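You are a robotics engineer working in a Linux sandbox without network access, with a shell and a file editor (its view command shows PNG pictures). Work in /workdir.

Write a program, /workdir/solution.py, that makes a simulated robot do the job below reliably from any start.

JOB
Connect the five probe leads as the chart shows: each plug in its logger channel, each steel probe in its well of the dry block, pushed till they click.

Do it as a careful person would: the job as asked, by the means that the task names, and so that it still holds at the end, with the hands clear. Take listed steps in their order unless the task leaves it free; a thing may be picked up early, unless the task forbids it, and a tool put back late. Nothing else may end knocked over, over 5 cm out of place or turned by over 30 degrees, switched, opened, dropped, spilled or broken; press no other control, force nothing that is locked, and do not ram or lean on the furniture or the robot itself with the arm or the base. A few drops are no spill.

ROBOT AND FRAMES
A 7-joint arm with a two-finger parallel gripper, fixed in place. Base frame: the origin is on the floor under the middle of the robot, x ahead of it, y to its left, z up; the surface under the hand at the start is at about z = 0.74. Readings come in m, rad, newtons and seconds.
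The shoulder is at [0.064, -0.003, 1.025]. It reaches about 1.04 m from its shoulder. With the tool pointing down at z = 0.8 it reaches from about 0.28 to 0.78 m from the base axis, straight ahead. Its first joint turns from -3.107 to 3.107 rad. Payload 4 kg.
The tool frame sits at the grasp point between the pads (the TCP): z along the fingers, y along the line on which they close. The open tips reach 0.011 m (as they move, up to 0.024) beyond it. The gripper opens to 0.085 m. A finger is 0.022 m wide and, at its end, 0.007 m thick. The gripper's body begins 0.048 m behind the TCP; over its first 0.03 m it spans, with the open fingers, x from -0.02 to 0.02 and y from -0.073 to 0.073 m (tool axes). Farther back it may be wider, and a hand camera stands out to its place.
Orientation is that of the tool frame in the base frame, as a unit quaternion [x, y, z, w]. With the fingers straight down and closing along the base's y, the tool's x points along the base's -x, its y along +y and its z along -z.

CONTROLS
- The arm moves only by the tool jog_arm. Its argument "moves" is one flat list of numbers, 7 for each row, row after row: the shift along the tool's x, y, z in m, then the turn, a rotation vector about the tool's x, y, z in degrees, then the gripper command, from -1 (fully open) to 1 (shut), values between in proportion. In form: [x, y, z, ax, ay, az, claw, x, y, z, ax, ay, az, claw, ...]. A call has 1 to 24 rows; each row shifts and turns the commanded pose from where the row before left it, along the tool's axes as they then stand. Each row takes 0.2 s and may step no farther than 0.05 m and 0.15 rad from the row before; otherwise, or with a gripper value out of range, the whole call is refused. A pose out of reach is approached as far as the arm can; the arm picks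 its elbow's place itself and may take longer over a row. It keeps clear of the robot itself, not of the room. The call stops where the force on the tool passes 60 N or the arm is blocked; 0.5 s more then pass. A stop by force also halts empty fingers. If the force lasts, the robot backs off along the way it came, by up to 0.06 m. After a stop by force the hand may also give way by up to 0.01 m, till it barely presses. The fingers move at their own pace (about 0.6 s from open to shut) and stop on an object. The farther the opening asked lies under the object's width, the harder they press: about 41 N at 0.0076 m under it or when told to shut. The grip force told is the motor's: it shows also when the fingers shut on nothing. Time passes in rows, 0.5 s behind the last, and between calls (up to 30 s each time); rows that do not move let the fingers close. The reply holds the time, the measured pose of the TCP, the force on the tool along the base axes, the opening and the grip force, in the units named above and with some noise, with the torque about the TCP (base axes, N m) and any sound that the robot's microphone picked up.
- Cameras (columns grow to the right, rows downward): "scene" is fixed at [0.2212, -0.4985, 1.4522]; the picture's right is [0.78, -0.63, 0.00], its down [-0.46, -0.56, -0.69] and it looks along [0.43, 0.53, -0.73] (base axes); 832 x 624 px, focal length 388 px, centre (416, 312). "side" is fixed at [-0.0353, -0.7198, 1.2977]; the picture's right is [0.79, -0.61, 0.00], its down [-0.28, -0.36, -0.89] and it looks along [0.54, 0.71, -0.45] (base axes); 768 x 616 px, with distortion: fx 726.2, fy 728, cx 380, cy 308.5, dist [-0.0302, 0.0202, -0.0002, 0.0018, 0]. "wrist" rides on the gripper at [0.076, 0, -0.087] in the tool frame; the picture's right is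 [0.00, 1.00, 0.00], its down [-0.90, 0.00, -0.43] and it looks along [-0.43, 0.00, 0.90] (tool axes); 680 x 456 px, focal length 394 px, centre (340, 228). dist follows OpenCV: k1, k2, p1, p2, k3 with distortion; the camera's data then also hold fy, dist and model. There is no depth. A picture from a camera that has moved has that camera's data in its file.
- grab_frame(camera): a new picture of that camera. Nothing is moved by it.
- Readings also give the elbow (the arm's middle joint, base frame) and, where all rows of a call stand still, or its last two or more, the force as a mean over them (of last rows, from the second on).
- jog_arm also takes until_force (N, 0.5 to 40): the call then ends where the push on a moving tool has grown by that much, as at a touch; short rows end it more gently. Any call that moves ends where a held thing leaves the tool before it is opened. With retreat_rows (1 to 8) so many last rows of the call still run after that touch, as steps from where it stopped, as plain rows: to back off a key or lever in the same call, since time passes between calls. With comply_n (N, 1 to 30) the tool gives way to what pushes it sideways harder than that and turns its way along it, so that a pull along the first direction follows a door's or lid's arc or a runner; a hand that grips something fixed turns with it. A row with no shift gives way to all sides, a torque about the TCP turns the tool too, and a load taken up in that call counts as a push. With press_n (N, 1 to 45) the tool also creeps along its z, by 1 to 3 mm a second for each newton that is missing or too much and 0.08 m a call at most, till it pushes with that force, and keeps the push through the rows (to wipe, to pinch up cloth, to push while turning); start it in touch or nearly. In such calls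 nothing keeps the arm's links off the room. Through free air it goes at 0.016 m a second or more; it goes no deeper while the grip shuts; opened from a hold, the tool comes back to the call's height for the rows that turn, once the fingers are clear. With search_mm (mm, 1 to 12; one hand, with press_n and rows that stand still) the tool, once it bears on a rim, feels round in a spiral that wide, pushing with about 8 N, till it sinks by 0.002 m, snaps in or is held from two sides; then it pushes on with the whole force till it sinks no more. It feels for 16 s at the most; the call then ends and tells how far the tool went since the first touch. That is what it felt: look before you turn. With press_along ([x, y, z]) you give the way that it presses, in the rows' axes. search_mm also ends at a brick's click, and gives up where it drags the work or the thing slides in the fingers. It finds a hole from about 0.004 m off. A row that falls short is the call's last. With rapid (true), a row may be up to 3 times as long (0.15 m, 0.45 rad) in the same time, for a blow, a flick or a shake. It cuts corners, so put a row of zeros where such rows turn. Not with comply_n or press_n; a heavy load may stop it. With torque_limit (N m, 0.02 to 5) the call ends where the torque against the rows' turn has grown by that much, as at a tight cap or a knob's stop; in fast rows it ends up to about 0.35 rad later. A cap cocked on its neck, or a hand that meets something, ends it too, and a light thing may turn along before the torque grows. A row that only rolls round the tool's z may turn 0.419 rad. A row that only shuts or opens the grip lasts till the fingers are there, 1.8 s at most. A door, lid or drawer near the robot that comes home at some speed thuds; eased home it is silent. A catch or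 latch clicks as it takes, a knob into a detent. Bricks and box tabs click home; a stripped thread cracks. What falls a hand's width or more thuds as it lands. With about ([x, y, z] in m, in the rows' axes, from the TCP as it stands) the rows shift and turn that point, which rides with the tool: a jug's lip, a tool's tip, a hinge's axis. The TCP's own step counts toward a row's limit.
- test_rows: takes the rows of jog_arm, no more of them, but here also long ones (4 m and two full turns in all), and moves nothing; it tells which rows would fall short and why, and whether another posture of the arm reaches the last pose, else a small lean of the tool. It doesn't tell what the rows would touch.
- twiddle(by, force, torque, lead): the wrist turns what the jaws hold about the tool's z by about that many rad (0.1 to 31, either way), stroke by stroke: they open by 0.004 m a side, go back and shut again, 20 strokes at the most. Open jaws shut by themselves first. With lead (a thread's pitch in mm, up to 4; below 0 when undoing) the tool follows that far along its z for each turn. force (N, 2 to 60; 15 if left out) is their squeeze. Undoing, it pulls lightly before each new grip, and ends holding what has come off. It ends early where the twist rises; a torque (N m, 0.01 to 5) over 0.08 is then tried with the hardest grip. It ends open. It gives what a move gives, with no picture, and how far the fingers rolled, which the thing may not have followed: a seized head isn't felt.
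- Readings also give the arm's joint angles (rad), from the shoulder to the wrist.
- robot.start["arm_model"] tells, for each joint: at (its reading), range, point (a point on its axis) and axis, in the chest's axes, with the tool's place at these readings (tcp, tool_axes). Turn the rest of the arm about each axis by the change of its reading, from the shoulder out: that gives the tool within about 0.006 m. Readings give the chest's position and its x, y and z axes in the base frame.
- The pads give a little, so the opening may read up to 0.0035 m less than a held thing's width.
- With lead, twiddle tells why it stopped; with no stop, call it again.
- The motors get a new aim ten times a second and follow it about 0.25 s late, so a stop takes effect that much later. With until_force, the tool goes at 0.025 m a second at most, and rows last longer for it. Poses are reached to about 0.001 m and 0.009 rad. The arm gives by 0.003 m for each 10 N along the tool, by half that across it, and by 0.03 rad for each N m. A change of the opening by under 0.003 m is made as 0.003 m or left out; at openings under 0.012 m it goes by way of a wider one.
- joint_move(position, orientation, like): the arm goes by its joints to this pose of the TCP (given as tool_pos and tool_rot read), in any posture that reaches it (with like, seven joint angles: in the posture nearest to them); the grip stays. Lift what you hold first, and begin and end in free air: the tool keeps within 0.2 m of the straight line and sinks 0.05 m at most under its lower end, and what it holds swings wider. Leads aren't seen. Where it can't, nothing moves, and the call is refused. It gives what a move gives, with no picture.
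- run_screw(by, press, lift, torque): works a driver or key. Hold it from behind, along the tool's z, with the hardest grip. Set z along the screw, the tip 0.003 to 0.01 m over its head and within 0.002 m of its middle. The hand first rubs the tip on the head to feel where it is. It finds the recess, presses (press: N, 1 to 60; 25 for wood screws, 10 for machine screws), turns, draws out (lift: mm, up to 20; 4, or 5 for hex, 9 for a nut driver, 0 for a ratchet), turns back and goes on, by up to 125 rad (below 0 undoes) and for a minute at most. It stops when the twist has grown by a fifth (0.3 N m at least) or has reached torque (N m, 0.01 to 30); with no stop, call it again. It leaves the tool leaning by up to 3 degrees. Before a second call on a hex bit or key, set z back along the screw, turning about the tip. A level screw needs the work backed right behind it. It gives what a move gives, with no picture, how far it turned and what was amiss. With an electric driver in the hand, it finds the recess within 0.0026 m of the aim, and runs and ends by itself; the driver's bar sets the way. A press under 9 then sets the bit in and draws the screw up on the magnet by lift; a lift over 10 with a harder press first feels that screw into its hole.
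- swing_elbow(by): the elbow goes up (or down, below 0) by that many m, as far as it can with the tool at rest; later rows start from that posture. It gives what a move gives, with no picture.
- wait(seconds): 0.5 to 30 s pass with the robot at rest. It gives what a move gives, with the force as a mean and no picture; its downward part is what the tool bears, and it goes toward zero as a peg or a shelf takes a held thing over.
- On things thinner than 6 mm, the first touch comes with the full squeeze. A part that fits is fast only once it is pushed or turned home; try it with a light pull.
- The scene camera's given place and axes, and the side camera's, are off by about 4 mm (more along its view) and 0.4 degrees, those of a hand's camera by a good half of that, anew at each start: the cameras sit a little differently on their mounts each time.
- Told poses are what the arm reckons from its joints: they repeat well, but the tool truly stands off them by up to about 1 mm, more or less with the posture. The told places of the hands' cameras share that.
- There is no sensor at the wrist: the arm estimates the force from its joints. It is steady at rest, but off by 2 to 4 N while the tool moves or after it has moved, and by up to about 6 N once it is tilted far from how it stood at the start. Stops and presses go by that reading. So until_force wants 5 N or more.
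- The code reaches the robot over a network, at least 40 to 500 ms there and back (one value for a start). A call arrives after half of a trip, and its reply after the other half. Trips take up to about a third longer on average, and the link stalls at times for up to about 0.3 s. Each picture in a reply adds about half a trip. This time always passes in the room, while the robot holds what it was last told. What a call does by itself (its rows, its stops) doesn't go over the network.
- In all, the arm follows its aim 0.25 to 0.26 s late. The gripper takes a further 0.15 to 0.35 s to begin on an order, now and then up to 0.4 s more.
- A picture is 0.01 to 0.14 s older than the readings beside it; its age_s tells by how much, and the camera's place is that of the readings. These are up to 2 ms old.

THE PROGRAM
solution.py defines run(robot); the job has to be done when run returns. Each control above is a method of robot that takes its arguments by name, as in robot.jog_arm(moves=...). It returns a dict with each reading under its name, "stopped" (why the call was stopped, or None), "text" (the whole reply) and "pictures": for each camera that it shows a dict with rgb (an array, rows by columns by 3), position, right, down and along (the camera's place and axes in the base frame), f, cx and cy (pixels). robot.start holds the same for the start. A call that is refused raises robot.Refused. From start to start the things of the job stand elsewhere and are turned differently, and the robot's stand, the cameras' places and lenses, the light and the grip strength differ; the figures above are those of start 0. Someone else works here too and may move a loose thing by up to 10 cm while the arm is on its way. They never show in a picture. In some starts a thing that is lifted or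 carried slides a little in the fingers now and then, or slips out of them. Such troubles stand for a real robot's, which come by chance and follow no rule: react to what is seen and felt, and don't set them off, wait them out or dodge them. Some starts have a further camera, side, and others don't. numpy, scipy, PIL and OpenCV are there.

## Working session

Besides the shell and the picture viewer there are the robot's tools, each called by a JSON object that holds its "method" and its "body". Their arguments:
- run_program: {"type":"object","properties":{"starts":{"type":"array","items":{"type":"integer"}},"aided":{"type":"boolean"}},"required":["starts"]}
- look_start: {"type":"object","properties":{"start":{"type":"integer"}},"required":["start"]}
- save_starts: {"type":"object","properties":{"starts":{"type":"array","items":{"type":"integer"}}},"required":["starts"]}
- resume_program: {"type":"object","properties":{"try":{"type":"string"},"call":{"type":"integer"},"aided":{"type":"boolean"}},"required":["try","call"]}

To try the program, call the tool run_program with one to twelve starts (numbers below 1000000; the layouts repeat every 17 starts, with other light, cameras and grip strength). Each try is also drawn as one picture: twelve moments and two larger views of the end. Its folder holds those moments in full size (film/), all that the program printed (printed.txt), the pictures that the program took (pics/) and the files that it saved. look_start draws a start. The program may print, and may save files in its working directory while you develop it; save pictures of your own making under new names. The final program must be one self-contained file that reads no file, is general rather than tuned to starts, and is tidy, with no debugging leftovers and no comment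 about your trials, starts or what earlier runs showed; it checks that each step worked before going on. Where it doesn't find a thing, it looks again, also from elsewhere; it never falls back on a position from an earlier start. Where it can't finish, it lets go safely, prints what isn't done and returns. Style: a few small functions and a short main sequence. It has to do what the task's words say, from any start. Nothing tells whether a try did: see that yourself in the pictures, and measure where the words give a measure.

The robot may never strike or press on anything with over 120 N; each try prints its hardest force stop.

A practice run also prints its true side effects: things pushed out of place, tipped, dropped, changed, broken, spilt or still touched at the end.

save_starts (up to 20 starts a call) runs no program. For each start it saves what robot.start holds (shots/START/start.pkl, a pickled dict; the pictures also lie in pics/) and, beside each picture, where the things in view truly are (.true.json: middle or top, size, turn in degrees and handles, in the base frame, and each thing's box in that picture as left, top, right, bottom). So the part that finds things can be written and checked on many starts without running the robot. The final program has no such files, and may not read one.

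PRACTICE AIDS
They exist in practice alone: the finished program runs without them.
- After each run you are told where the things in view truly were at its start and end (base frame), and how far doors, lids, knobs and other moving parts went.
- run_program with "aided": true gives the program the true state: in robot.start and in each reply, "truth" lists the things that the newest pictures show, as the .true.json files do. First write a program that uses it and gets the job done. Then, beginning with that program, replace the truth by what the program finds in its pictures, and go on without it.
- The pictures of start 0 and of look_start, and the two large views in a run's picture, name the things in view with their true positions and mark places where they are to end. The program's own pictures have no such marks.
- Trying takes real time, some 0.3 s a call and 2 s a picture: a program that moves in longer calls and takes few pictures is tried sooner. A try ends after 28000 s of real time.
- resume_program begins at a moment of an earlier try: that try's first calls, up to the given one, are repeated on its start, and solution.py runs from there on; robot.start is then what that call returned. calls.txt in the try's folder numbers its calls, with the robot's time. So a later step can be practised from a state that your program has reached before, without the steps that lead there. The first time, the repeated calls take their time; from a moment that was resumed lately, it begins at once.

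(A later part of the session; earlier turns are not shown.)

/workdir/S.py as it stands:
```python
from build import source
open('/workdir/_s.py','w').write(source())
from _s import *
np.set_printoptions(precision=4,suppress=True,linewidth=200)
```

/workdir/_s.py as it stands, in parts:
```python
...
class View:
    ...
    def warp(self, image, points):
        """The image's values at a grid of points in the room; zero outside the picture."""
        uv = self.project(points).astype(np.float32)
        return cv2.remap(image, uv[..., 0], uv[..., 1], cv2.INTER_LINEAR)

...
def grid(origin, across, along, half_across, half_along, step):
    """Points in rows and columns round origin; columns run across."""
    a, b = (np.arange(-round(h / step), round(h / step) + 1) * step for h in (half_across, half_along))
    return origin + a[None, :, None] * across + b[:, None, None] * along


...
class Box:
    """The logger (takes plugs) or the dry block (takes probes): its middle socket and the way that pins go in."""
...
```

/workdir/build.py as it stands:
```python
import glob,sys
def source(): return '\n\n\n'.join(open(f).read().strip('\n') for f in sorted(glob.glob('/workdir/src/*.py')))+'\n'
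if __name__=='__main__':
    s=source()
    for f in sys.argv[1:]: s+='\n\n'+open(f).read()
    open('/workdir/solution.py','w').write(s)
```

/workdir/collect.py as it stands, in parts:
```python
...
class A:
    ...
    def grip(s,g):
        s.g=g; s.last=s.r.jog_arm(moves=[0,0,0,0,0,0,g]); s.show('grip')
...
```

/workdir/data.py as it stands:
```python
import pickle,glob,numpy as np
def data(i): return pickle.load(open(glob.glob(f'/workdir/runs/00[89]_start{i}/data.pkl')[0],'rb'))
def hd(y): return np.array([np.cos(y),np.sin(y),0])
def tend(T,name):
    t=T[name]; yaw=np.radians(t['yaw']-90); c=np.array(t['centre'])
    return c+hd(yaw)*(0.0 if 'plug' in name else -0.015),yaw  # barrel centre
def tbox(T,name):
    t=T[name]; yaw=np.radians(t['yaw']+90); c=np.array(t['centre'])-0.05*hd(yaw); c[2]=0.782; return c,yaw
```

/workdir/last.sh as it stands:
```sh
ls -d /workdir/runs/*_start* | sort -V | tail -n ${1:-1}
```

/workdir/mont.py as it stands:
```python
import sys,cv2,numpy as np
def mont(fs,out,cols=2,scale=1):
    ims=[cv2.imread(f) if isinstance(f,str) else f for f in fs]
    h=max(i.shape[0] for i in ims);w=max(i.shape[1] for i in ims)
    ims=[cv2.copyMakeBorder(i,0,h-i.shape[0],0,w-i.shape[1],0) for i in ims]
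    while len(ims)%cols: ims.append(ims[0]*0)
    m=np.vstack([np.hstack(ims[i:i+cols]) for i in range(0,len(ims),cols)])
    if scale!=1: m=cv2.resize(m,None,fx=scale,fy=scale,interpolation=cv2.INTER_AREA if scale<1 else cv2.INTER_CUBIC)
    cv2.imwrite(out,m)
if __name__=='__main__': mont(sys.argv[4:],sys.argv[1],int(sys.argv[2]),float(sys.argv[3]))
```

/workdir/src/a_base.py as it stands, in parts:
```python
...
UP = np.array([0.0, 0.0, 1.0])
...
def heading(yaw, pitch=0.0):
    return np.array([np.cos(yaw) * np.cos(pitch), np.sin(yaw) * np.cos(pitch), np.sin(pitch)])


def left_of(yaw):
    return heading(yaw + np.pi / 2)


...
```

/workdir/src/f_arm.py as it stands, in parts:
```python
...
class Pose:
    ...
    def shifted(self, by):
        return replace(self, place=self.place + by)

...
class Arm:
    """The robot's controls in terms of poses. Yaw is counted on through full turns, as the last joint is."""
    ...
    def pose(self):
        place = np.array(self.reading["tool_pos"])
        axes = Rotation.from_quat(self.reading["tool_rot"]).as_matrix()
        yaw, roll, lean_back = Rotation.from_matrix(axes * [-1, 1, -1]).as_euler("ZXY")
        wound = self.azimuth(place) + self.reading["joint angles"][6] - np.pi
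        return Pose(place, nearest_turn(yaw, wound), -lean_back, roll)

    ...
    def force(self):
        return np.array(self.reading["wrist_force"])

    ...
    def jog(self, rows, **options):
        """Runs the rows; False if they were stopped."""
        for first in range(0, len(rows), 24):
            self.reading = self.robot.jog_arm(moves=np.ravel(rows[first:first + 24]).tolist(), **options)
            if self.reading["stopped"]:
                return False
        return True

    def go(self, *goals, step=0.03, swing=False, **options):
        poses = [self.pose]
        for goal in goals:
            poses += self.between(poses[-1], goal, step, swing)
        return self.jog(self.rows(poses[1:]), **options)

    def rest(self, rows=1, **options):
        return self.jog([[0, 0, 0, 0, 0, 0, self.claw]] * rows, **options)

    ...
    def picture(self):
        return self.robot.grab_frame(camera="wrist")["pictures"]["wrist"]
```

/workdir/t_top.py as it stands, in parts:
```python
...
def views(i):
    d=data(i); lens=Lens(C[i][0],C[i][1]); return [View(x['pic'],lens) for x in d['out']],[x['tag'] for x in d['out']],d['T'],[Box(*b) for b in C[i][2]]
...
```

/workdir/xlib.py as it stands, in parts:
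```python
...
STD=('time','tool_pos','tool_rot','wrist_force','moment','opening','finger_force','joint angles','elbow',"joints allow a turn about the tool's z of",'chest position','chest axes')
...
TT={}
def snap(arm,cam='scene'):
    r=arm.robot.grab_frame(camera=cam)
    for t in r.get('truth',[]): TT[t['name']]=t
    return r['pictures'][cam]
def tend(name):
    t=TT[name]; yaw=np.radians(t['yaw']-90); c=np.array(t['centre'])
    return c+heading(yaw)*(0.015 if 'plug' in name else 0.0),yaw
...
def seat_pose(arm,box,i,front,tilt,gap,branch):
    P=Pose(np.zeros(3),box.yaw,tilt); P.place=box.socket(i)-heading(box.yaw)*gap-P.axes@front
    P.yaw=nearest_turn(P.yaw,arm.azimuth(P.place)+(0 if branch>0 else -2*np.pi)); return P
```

View /workdir/v/a.png

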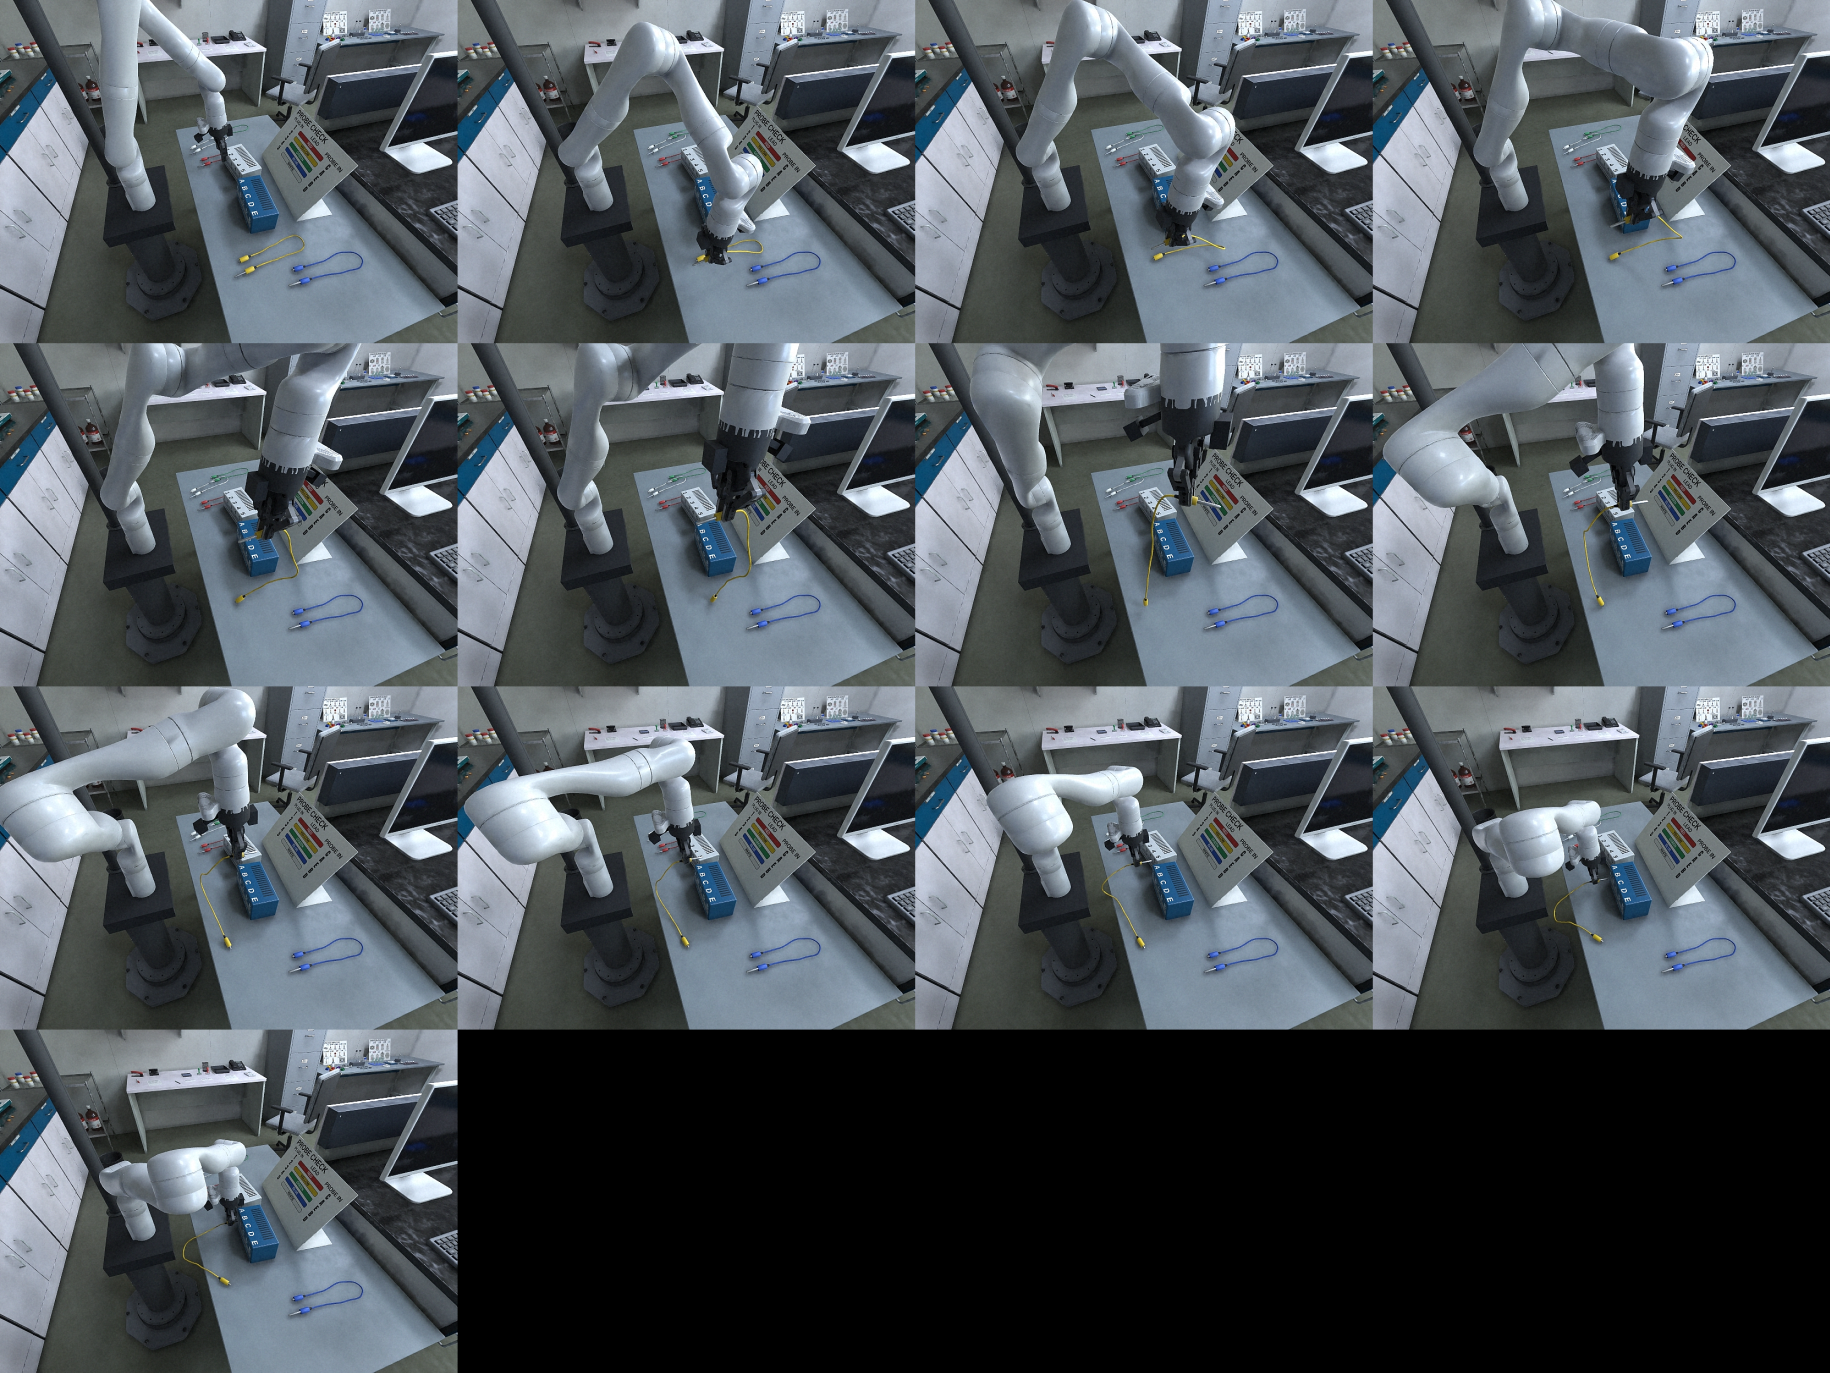

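```bash
cd /workdir && D=runs/012_start4 && python3 mont.py v/a.png 2 1.3 $D/pics/055_wrist.png $D/pics/059_wrist.png; head -c 600 $D/printed.txt
```

```text
[Box(takes='plug', middle=array([0.4604, 0.0511, 0.782 ]), yaw=np.float64(0.11864044781749324)), Box(takes='probe', middle=array([ 0.4322, -0.1763,  0.782 ]), yaw=np.float64(-0.07791511392435947))] Lens(mount=array([ 0.0012,  0.0031,  0.0035, -0.0002,  0.0009, -0.0001]), table_colour=array([111.4361, 121.9103, 134.8748], dtype=float32))
yellow probe {'name': 'yellow probe', 'centre': [0.36, -0.399, 0.747], 'size': [0.014, 0.014, 0.08], 'yaw': -84.0, 'tilt': 90, 'foot_top_z': [0.74, 0.755]}
grip 34.2 [0.38, -0.3972, 0.7665] F [0.8, -0.2, 0.8] M [0.0, 0.0, 0.0] op 0.0144 ['mean force: [0.77, -0.
```

View /workdir/v/a.png

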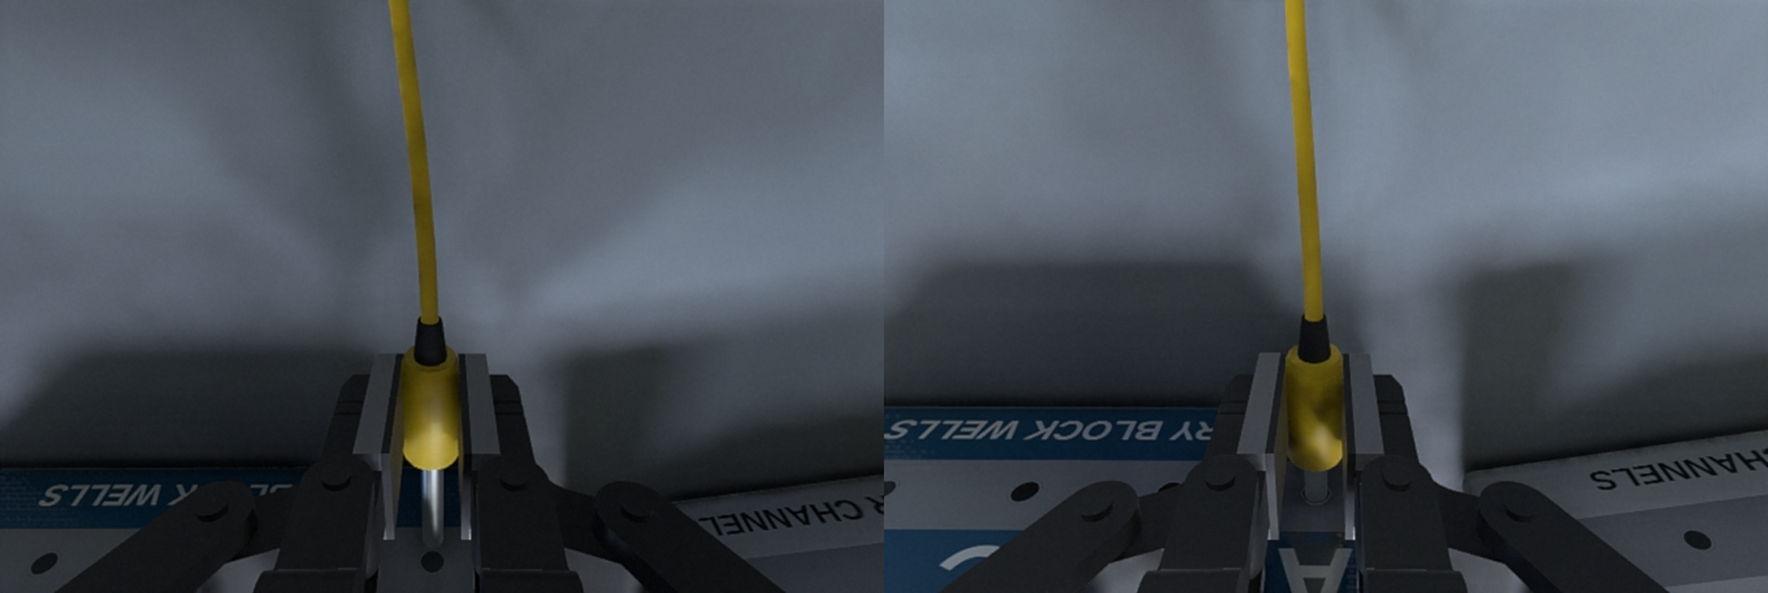

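```bash
cd /workdir && cat >> xlib.py <<'E'
def settle(arm,P,n=3):
    for _ in range(n):
        e=arm.pose.place-P.place
        if np.abs(e).max()<0.0004: break
        arm.go(P)
    return (arm.pose.place-P.place)*1000
def brief(arm,S,tag):
    l=arm.reading; A=np.array([heading(S.yaw),left_of(S.yaw),UP]); P=arm.pose
    print(tag,l['time'],'d',(A@(P.place-S.place)*1000).round(1),'ang',np.degrees([P.yaw-S.yaw,P.tilt-S.tilt,P.roll-S.roll]).round(1),'F',(A@arm.force).round(1),[x[:70] for x in l['text'].split('\n') if x.split(':')[0] not in STD+('mean force',)])
E
cat > x2.py <<'E'
def run(robot):
    arm=Arm(robot) if 'arm_model' in robot.start else None
    arm.claw=1; 
    if 'tool_pos' not in arm.reading: print(arm.reading.keys())
    box=Box('probe',np.array([ 0.4322, -0.1763,  0.782 ]),-0.0779); front=np.array([-0.0179,-0.0003,0.0215])
    S=seat_pose(arm,box,0,front,0.1,0.0,1); h=heading(S.yaw); L=left_of(S.yaw)
    for name,dy,dz,opt in (('plain',0,0,{}),('plain',0,0.001,{}),('plain',0.002,0,{}),('comply',0.002,0,dict(comply_n=3)),('comply',0,-0.002,dict(comply_n=3)),('plain',0.003,0,{})):
        o=dy*L+dz*UP
        P=S.shifted(-h*0.046+o); arm.go(P,step=0.005); print('--',name,dy,dz,settle(arm,P))
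        for g in (0.034,0.02,0.006):
            d=-g-(arm.pose.place-S.place)@h
            ok=arm.go(arm.pose.shifted(h*d),step=0.003,until_force=14,**opt); brief(arm,S,g)
            if not ok: break
        arm.go(arm.pose.shifted(-h*(0.046+(arm.pose.place-S.place)@h)),step=0.005); brief(arm,S,'out')
    P=S.shifted(-h*0.046); arm.go(P,step=0.005); print(settle(arm,P))
    arm.go(S.shifted(-h*0.005),step=0.003,until_force=14); brief(arm,S,'in')
    for F in (6,9,12,15,18,21):
        arm.rest(8,press_n=F,press_along=(h@S.axes).tolist()); brief(arm,S,F)
        if 'snap' in arm.reading['text']: break
    arm.picture()
E
python3 build.py xlib.py x2.py
```

```text
(no output)
```

{"method": "resume_program", "body": {"try": "012_start4", "call": 48, "aided": true}}

```text
start 4: the program ran to its end; ended at 155 s after 51 calls; force stops 0; side effects: tp yellow lead probe is still touched; picture: runs/013_start4/film.png
truly, at the start (base frame, m): red lead middle [0.494, 0.196, 0.743]; red plug middle [0.363, 0.193, 0.747], turned -80.0 degrees; red probe middle [0.355, 0.151, 0.747], turned -80.0 degrees; yellow lead middle [0.502, -0.364, 0.743]; yellow plug middle [0.371, -0.357, 0.747], turned -84.0 degrees; yellow probe middle [0.36, -0.399, 0.747], turned -84.0 degrees; green lead middle [0.602, 0.412, 0.743]; green plug middle [0.471, 0.405, 0.747], turned -78.0 degrees; green probe middle [0.464, 0.363, 0.747], turned -78.0 degrees; blue lead middle [0.656, -0.466, 0.743]; blue plug middle [0.528, -0.44, 0.747], turned -93.0 degrees; blue probe middle [0.511, -0.48, 0.747], turned -93.0 degrees; white lead middle [0.456, 0.345, 0.743]; white plug middle [0.33, 0.31, 0.747], turned -66.0 degrees; white probe middle [0.333, 0.268, 0.747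], turned -66.0 degrees; probe logger middle [0.511, 0.057, 0.783], turned -83.0 degrees
truly, at the end (base frame, m): red lead middle [0.494, 0.196, 0.743]; red plug middle [0.363, 0.193, 0.747], turned -80.0 degrees; red probe middle [0.355, 0.151, 0.747], turned -80.0 degrees; yellow lead middle [0.252, -0.155, 0.731]; yellow plug middle [0.315, -0.313, 0.748], turned 38.0 degrees; yellow probe middle [0.4, -0.093, 0.784], turned 86.0 degrees; green lead middle [0.602, 0.412, 0.743]; green plug middle [0.471, 0.405, 0.747], turned -78.0 degrees; green probe middle [0.464, 0.363, 0.747], turned -78.0 degrees; blue lead middle [0.656, -0.466, 0.743]; blue plug middle [0.528, -0.44, 0.747], turned -93.0 degrees; blue probe middle [0.511, -0.48, 0.747], turned -93.0 degrees; white lead middle [0.456, 0.345, 0.743]; white plug middle [0.33, 0.31, 0.747], turned -66.0 degrees; white probe middle [0.333, 0.268, 0.747], turned -66.0 degrees; dry block middle [0.484, -0.181, 0.791], turned -94.0 degrees
0.3  -0.4] ang [-0.1 -0.2 -0. ] F [-2.4 -0.6 -2. ] []
0.02 92.6 d [-21.8  -0.4   0.2] ang [-0.  -0.3 -0. ] F [-6.4 -0.6 -0.9] []
0.006 94.8 d [-13.4  -0.6  -0.5] ang [ 0.1 -0.6 -0.1] F [-0.7 -0.8 -2.5] ['stopped in row 6: the force on the tool changed by as much as was aske']
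out 97.1 d [-45.9   0.2   1. ] ang [-0.  -0.   0.2] F [ 0.6 -0.5 -0.2] []
-- plain 0.002 0 [-0.2477  0.1167 -0.2056]
0.034 100.9 d [-37.3   2.2  -0.5] ang [-0.1 -0.2  0.1] F [-4.9 -1.8  1.4] []
0.02 102.6 d [-37.    2.1  -0.6] ang [-0.  -0.7 -0.1] F [-1.1 -1.9  0.5] ['stopped in row 4: the force on the tool changed by as much as was aske']
out 103.8 d [-45.7   2.7   0.2] ang [ 0.  -0.   0.3] F [ 0.2 -0.4  0.8] []
-- comply 0.002 0 [-0.2477 -0.2833  0.1944]
0.034 109.7 d [-36.1   1.4  -0.6] ang [-0.4 -0.1 -0.6] F [-2.9 -2.2  0.9] []
0.02 111.7 d [-21.    0.2  -0.5] ang [-0.4 -0.1 -0.3] F [-8.  -4.4  4. ] []
0.006 114.0 d [-13.   -0.2  -0.6] ang [-0.3 -0.9 -0.5] F [-0.9 -0.5  0.3] ['stopped in row 6: the force on the tool changed by as much as was aske']
out 116.2 d [-45.8   0.   -0.9] ang [-0.3 -0.9 -0.5] F [ 0.4 -0.7  0.3] []
-- comply 0 -0.002 [ 0.2079  0.1107 -0.1056]
0.034 118.9 d [-34.4  -0.5  -1.9] ang [0.2 0.  0.1] F [-0.5 -0.2  0.4] []
0.02 120.7 d [-22.1  -0.4  -1.7] ang [-0.  -0.1 -0.1] F [-4.8 -0.9  2.9] []
0.006 123.0 d [-12.8  -0.3  -1.7] ang [-0.1 -1.4 -0.4] F [-0.3 -0.4  0.9] ['stopped in row 6: the force on the tool changed by as much as was aske']
out 125.2 d [-45.8  -0.2  -1.4] ang [-0.  -1.2 -0.4] F [ 0.1 -0.6  0.3] []
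-- plain 0.003 0 [ 0.0745 -0.2802  0.5944]
0.034 130.9 d [-37.3   3.    0.5] ang [-0.   0.1  0.1] F [-7.2 -0.2  1. ] []
0.02 132.6 d [-36.8   2.9   0.2] ang [ 0.1 -0.2 -0.1] F [-1.5 -0.4 -0.6] ['stopped in row 4: the force on the tool changed by as much as was aske']
out 133.8 d [-46.    2.8   0.2] ang [0.1 0.3 0.3] F [ 0.2 -0.6 -0.3] []
[ 0.5079 -0.1893  0.9944]
in 140.2 d [-36.9  -0.1  -0.3] ang [ 0.2 -0.1 -0.2] F [-2.2 -0.4  0. ] ['stopped in row 7: the force on the tool changed by as much as was aske']
6 142.6 d [-36.8  -0.1  -0.3] ang [ 0.1 -0.3 -0.3] F [-6.3 -1.   1.4] []
9 145.0 d [-36.8  -0.2  -0.3] ang [ 0.2 -0.3 -0.3] F [-8.2 -0.7  1.9] []
12 147.4 d [-36.7  -0.3  -0.2] ang [ 0.2 -0.4 -0.3] F [-11.8  -0.    3.1] []
15 149.8 d [-36.8  -0.2  -0.1] ang [ 0.1 -0.7 -0.4] F [-15.8  -0.8   4.3] []
18 152.2 d [-36.5  -0.3  -0.3] ang [ 0.2 -0.9 -0.3] F [-18.3  -0.1   3.5] []
21 154.8 d [-36.3   0.1  -1. ] ang [ 0.1 -1.1 -0.4] F [-20.3  -0.9   3.5] []
```

```bash
cd /workdir && D=runs/013_start4 && head -n 12 $D/printed.txt; python3 mont.py v/a.png 1 1.5 $(ls $D/pics/*wrist.png | tail -1)
```

```text
-- plain 0 0 [ 0.4079  0.3107 -0.5056]
0.034 80.7 d [-34.3  -0.5  -0.9] ang [-0.2 -0.3 -0. ] F [-1.2 -1.  -0.4] []
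0.02 82.5 d [-22.1  -0.4  -1.1] ang [-0.2 -0.6 -0. ] F [-5.2 -0.9 -0.2] []
0.006 84.8 d [-13.1  -0.6  -1.3] ang [-0.1 -0.7  0.3] F [-1.1 -0.2 -0.3] ['stopped in row 6: the force on the tool changed by as much as was aske']
out 87.0 d [-45.8  -0.1  -0.8] ang [-0.   0.1 -0. ] F [ 0.8 -0.4  0.7] []
-- plain 0 0.001 [ 0.1079 -0.1893 -0.0056]
0.034 90.8 d [-34.5  -0.3  -0.4] ang [-0.1 -0.2 -0. ] F [-2.4 -0.6 -2. ] []
0.02 92.6 d [-21.8  -0.4   0.2] ang [-0.  -0.3 -0. ] F [-6.4 -0.6 -0.9] []
0.006 94.8 d [-13.4  -0.6  -0.5] ang [ 0.1 -0.6 -0.1] F [-0.7 -0.8 -2.5] ['stopped in row 6: the force on the tool changed by as much as was aske']
out 97.1 d [-45.9   0.2   1. ] ang [-0.  -0.   0.2] F [ 0.6 -0.5 -0.2] []
-- plain 0.002 0 [-0.2477  0.1167 -0.2056]
0.034 100.9 d [-37.3   2.2  -0.5] ang [-0.1 -0.2  0.1] F [-4.9 -1.8  1.4] []
```

View /workdir/v/a.png

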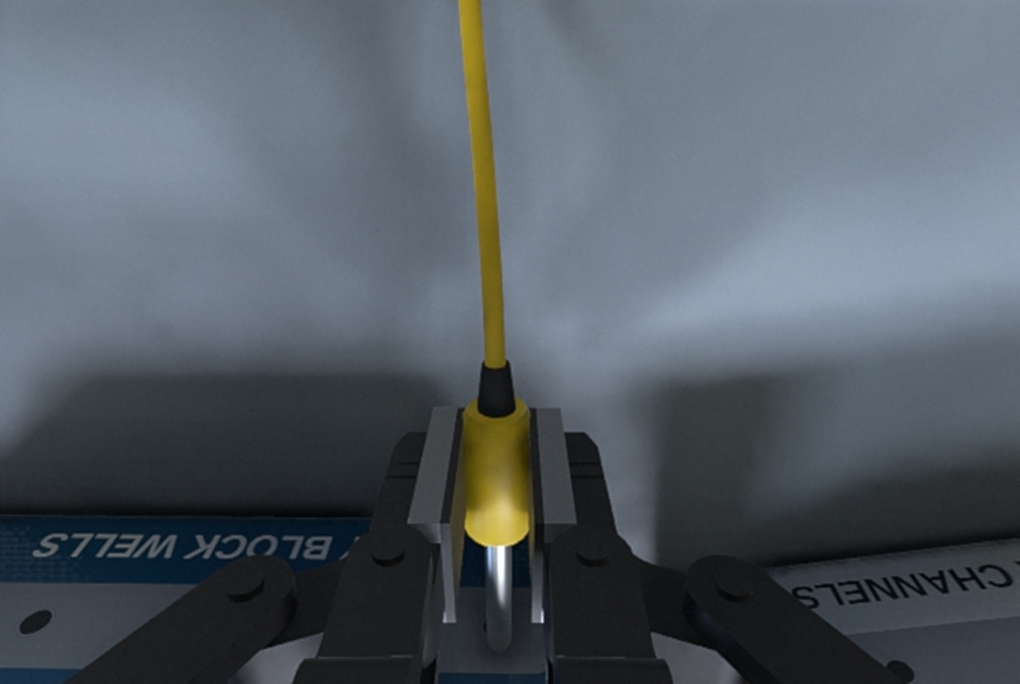

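```bash
cd /workdir && sed -i "s/'F',(A@arm.force).round(1),/'F',(A@arm.force).round(1),'M',(A@l['moment']).round(2),/" xlib.py && cat > x2.py <<'E'
def run(robot):
    arm=Arm(robot); arm.claw=1
    box=Box('probe',np.array([ 0.4322, -0.1763,  0.782 ]),-0.0779); front=np.array([-0.0179,-0.0003,0.0215])
    S=seat_pose(arm,box,0,front,0.1,0.0,1); h=heading(S.yaw); L=left_of(S.yaw)
    P=S.shifted(-h*0.046); arm.go(P,step=0.005); print(settle(arm,P)); brief(arm,S,'0'); arm.picture()
    arm.go(S.shifted(-h*0.036),step=0.003); brief(arm,S,'0')
    for i in range(24):
        arm.jog([[*(h@arm.pose.axes*0.002),0,0,0,1]]+[[0,0,0,0,0,0,1]]*2); brief(arm,S,i)
        if i in (8,12): arm.picture()
        if 'snap' in arm.reading['text'] or -arm.force@h>30: break
    arm.picture(); snap(arm); print(TT['yellow probe'],TT.get('dry block'))
E
python3 build.py xlib.py x2.py
```

```text
(no output)
```

{"method": "resume_program", "body": {"try": "012_start4", "call": 48, "aided": true}}

```text
start 4: the program ran to its end; ended at 116 s after 33 calls; force stops 0; side effects: tp yellow lead probe is still touched; picture: runs/014_start4/film.png
truly, at the start (base frame, m): red lead middle [0.494, 0.196, 0.743]; red plug middle [0.363, 0.193, 0.747], turned -80.0 degrees; red probe middle [0.355, 0.151, 0.747], turned -80.0 degrees; yellow lead middle [0.502, -0.364, 0.743]; yellow plug middle [0.371, -0.357, 0.747], turned -84.0 degrees; yellow probe middle [0.36, -0.399, 0.747], turned -84.0 degrees; green lead middle [0.602, 0.412, 0.743]; green plug middle [0.471, 0.405, 0.747], turned -78.0 degrees; green probe middle [0.464, 0.363, 0.747], turned -78.0 degrees; blue lead middle [0.656, -0.466, 0.743]; blue plug middle [0.528, -0.44, 0.747], turned -93.0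 degrees; blue probe middle [0.511, -0.48, 0.747], turned -93.0 degrees; white lead middle [0.456, 0.345, 0.743]; white plug middle [0.33, 0.31, 0.747], turned -66.0 degrees; white probe middle [0.333, 0.268, 0.747], turned -66.0 degrees; probe logger middle [0.511, 0.057, 0.783], turned -83.0 degrees
truly, at the end (base frame, m): red lead middle [0.494, 0.196, 0.743]; red plug middle [0.363, 0.193, 0.747], turned -80.0 degrees; red probe middle [0.355, 0.151, 0.747], turned -80.0 degrees; yellow lead middle [0.272, -0.151, 0.74]; yellow plug middle [0.316, -0.313, 0.748], turned 40.0 degrees; yellow probe middle [0.44, -0.097, 0.782], turned 86.0 degrees; green lead middle [0.602, 0.412, 0.743]; green plug middle [0.471, 0.405, 0.747], turned -78.0 degrees; blue lead middle [0.656, -0.466, 0.743]; blue plug middle [0.528, -0.44, 0.747], turned -93.0 degrees; blue probe middle [0.511, -0.48, 0.747], turned -93.0 degrees; white lead middle [0.456, 0.345, 0.743]; white plug middle [0.33, 0.31, 0.747], turned -66.0 degrees; white probe middle [0.333, 0.268, 0.747], turned -66.0 degrees; dry block middle [0.484, -0.181, 0.791], turned -94.0 degrees; probe logger middle [0.511, 0.057, 0.783], turned -83.0 degrees
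0.03] []
0 82.6 d [-35.   -0.7  -0.7] ang [-0.  -0.5 -0. ] F [-1.4  0.1 -2.1] M [-0.03  0.2   0.01] []
1 84.0 d [-31.9  -0.5  -0.8] ang [-0.  -0.5  0.1] F [ 1.8 -0.4 -3.7] M [ 0.04  0.31 -0.03] []
2 85.4 d [-30.4  -0.9  -0.9] ang [ 0.1 -0.2 -0. ] F [ 0.4  0.2 -3.4] M [ 0.    0.21 -0.08] []
3 86.8 d [-28.5  -0.3  -0.9] ang [-0.  -0.2 -0.1] F [-0.4 -1.  -2.8] M [-0.04  0.3  -0.1 ] []
4 88.3 d [-26.5  -0.9  -1.2] ang [ 0.1 -0.2 -0. ] F [ 0.1  0.2 -2.7] M [-0.08  0.25 -0.01] []
5 89.7 d [-24.2  -0.6  -1. ] ang [-0.  -0.2 -0.1] F [-0.3 -0.7 -2.7] M [-0.06  0.13 -0.05] []
6 91.2 d [-23.2  -0.8  -1.1] ang [ 0.1 -0.3 -0. ] F [-2.5  0.5 -2.7] M [-0.13  0.22  0.  ] []
7 92.5 d [-22.2  -0.8  -1. ] ang [-0.  -0.4 -0.1] F [-4.7  0.1 -2.1] M [-0.18  0.37 -0.13] []
8 94.0 d [-21.1  -1.   -0.9] ang [ 0.1 -0.6 -0.1] F [-7.2  0.1 -1.3] M [-0.18  0.35 -0.13] []
9 95.9 d [-17.9  -0.8  -1. ] ang [ 0.1 -0.5 -0. ] F [-4.8  0.9 -2.6] M [-0.06  0.39  0.01] []
10 97.3 d [-16.2  -0.7  -0.9] ang [-0.  -0.5 -0. ] F [-5.1  0.6 -2.5] M [-0.05  0.36  0.04] []
11 98.7 d [-15.5  -0.5  -0.8] ang [ 0.1 -0.6 -0. ] F [-7.3  1.1 -2. ] M [-0.07  0.44  0.05] []
12 100.2 d [-14.6  -0.9  -0.9] ang [ 0.2 -0.6 -0. ] F [-10.    1.7  -1.2] M [-0.1   0.44  0.09] []
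13 102.1 d [-14.1  -0.7  -0.8] ang [ 0.1 -0.7 -0.2] F [-13.    1.2  -0.5] M [-0.15  0.42  0.03] []
14 103.5 d [-13.6  -1.   -0.3] ang [ 0.2 -0.9 -0.2] F [-16.6   1.7   0.5] M [-0.14  0.37  0.04] []
15 105.0 d [-13.1  -0.8  -0.2] ang [-0.  -1.  -0.2] F [-18.9   0.9   1.4] M [-0.17  0.33 -0.03] []
16 106.5 d [-12.7  -0.6  -0.3] ang [ 0.1 -1.1 -0.2] F [-21.6   0.9   1.9] M [-0.08  0.31  0.03] []
17 107.9 d [-7.8 -0.9 -0.4] ang [ 0.1 -0.9 -0.2] F [-16.1   0.7   0.4] M [-0.1   0.2   0.12] []
18 109.3 d [-5.5 -0.8 -0.6] ang [ 0.1 -0.9 -0.2] F [-16.1   0.3   1.2] M [-0.04  0.27 -0.05] []
19 110.7 d [-3.5 -0.9 -0.6] ang [ 0.1 -0.9 -0.2] F [-16.4   0.3   1.5] M [-0.06  0.24  0.03] []
20 112.1 d [-1.  -0.9 -0.6] ang [ 0.1 -0.9 -0.2] F [-15.9  -0.1   1.2] M [-0.05  0.23  0.02] []
21 113.5 d [ 0.9 -0.9 -0.7] ang [ 0.2 -0.9 -0.1] F [-16.1   0.2   1.4] M [0.04 0.29 0.01] []
22 115.1 d [ 2.7 -0.9 -0.6] ang [ 0.2 -0.9 -0.1] F [-15.7   0.3   1.6] M [-0.02  0.28  0.05] ['heard: snap']
{'name': 'yellow probe', 'centre': [0.44, -0.097, 0.782], 'size': [0.014, 0.014, 0.08], 'yaw': 86.0, 'tilt': 90, 'foot_top_z': [0.775, 0.789]} {'name': 'dry block', 'centre': [0.484, -0.181, 0.791], 'size': [0.2, 0.1, 0.102], 'yaw': -94.0, 'tilt': 0, 'foot_top_z': [0.74, 0.842]}
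```

```bash
cd /workdir && D=$(sh last.sh) && cat $D/printed.txt; python3 mont.py v/a.png 2 1.2 $(ls $D/pics/*wrist.png | tail -4)
```

```text
[ 0.4079  0.3107 -0.5056]
0 79.0 d [-45.6   0.3  -0.5] ang [-0.  -0.1  0.1] F [ 0.5  0.4 -0.1] M [-0.08  0.14 -0.02] []
0 81.2 d [-36.5  -0.1   0.4] ang [-0.  -0.2  0.1] F [ 0.3  0.2 -0.9] M [ 0.05  0.16 -0.03] []
0 82.6 d [-35.   -0.7  -0.7] ang [-0.  -0.5 -0. ] F [-1.4  0.1 -2.1] M [-0.03  0.2   0.01] []
1 84.0 d [-31.9  -0.5  -0.8] ang [-0.  -0.5  0.1] F [ 1.8 -0.4 -3.7] M [ 0.04  0.31 -0.03] []
2 85.4 d [-30.4  -0.9  -0.9] ang [ 0.1 -0.2 -0. ] F [ 0.4  0.2 -3.4] M [ 0.    0.21 -0.08] []
3 86.8 d [-28.5  -0.3  -0.9] ang [-0.  -0.2 -0.1] F [-0.4 -1.  -2.8] M [-0.04  0.3  -0.1 ] []
4 88.3 d [-26.5  -0.9  -1.2] ang [ 0.1 -0.2 -0. ] F [ 0.1  0.2 -2.7] M [-0.08  0.25 -0.01] []
5 89.7 d [-24.2  -0.6  -1. ] ang [-0.  -0.2 -0.1] F [-0.3 -0.7 -2.7] M [-0.06  0.13 -0.05] []
6 91.2 d [-23.2  -0.8  -1.1] ang [ 0.1 -0.3 -0. ] F [-2.5  0.5 -2.7] M [-0.13  0.22  0.  ] []
7 92.5 d [-22.2  -0.8  -1. ] ang [-0.  -0.4 -0.1] F [-4.7  0.1 -2.1] M [-0.18  0.37 -0.13] []
8 94.0 d [-21.1  -1.   -0.9] ang [ 0.1 -0.6 -0.1] F [-7.2  0.1 -1.3] M [-0.18  0.35 -0.13] []
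9 95.9 d [-17.9  -0.8  -1. ] ang [ 0.1 -0.5 -0. ] F [-4.8  0.9 -2.6] M [-0.06  0.39  0.01] []
10 97.3 d [-16.2  -0.7  -0.9] ang [-0.  -0.5 -0. ] F [-5.1  0.6 -2.5] M [-0.05  0.36  0.04] []
11 98.7 d [-15.5  -0.5  -0.8] ang [ 0.1 -0.6 -0. ] F [-7.3  1.1 -2. ] M [-0.07  0.44  0.05] []
12 100.2 d [-14.6  -0.9  -0.9] ang [ 0.2 -0.6 -0. ] F [-10.    1.7  -1.2] M [-0.1   0.44  0.09] []
13 102.1 d [-14.1  -0.7  -0.8] ang [ 0.1 -0.7 -0.2] F [-13.    1.2  -0.5] M [-0.15  0.42  0.03] []
14 103.5 d [-13.6  -1.   -0.3] ang [ 0.2 -0.9 -0.2] F [-16.6   1.7   0.5] M [-0.14  0.37  0.04] []
15 105.0 d [-13.1  -0.8  -0.2] ang [-0.  -1.  -0.2] F [-18.9   0.9   1.4] M [-0.17  0.33 -0.03] []
16 106.5 d [-12.7  -0.6  -0.3] ang [ 0.1 -1.1 -0.2] F [-21.6   0.9   1.9] M [-0.08  0.31  0.03] []
17 107.9 d [-7.8 -0.9 -0.4] ang [ 0.1 -0.9 -0.2] F [-16.1   0.7   0.4] M [-0.1   0.2   0.12] []
18 109.3 d [-5.5 -0.8 -0.6] ang [ 0.1 -0.9 -0.2] F [-16.1   0.3   1.2] M [-0.04  0.27 -0.05] []
19 110.7 d [-3.5 -0.9 -0.6] ang [ 0.1 -0.9 -0.2] F [-16.4   0.3   1.5] M [-0.06  0.24  0.03] []
20 112.1 d [-1.  -0.9 -0.6] ang [ 0.1 -0.9 -0.2] F [-15.9  -0.1   1.2] M [-0.05  0.23  0.02] []
21 113.5 d [ 0.9 -0.9 -0.7] ang [ 0.2 -0.9 -0.1] F [-16.1   0.2   1.4] M [0.04 0.29 0.01] []
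22 115.1 d [ 2.7 -0.9 -0.6] ang [ 0.2 -0.9 -0.1] F [-15.7   0.3   1.6] M [-0.02  0.28  0.05] ['heard: snap']
{'name': 'yellow probe', 'centre': [0.44, -0.097, 0.782], 'size': [0.014, 0.014, 0.08], 'yaw': 86.0, 'tilt': 90, 'foot_top_z': [0.775, 0.789]} {'name': 'dry block', 'centre': [0.484, -0.181, 0.791], 'size': [0.2, 0.1, 0.102], 'yaw': -94.0, 'tilt': 0, 'foot_top_z': [0.74, 0.842]}
```

```bash
cd /workdir
cat > t_crop.py <<'E'
from t_top import *
ims=[]
for i in range(17):
    V,tags,T,B=views(i)
    for nm in ('white probe','red plug','blue probe'):
        if nm not in tags: continue
        v=V[tags.index(nm)]; c,y=tend(T,nm)
        pts=grid(c,left_of(y),heading(y),0.05,0.07,0.0007)
        im=v.warp(v.rgb,pts)[...,::-1].astype(np.uint8).copy(); cv2.putText(im,str(i),(2,14),0,0.5,(0,0,255),1); ims.append(im)
    print(i,[ (n,t['centre'][2],t['tilt']) for n,t in T.items() if ('plug' in n or n.endswith('probe')) and (abs(t['centre'][2]-0.747)>0.0011 or t['tilt']<88)])
mont(ims,'v/a.png',12)
E
python3 t_crop.py
```

```text
0 []
1 []
2 []
3 []
4 []
5 []
6 []
7 []
8 []
9 []
10 []
11 []
12 []
13 []
14 []
15 []
16 []
```

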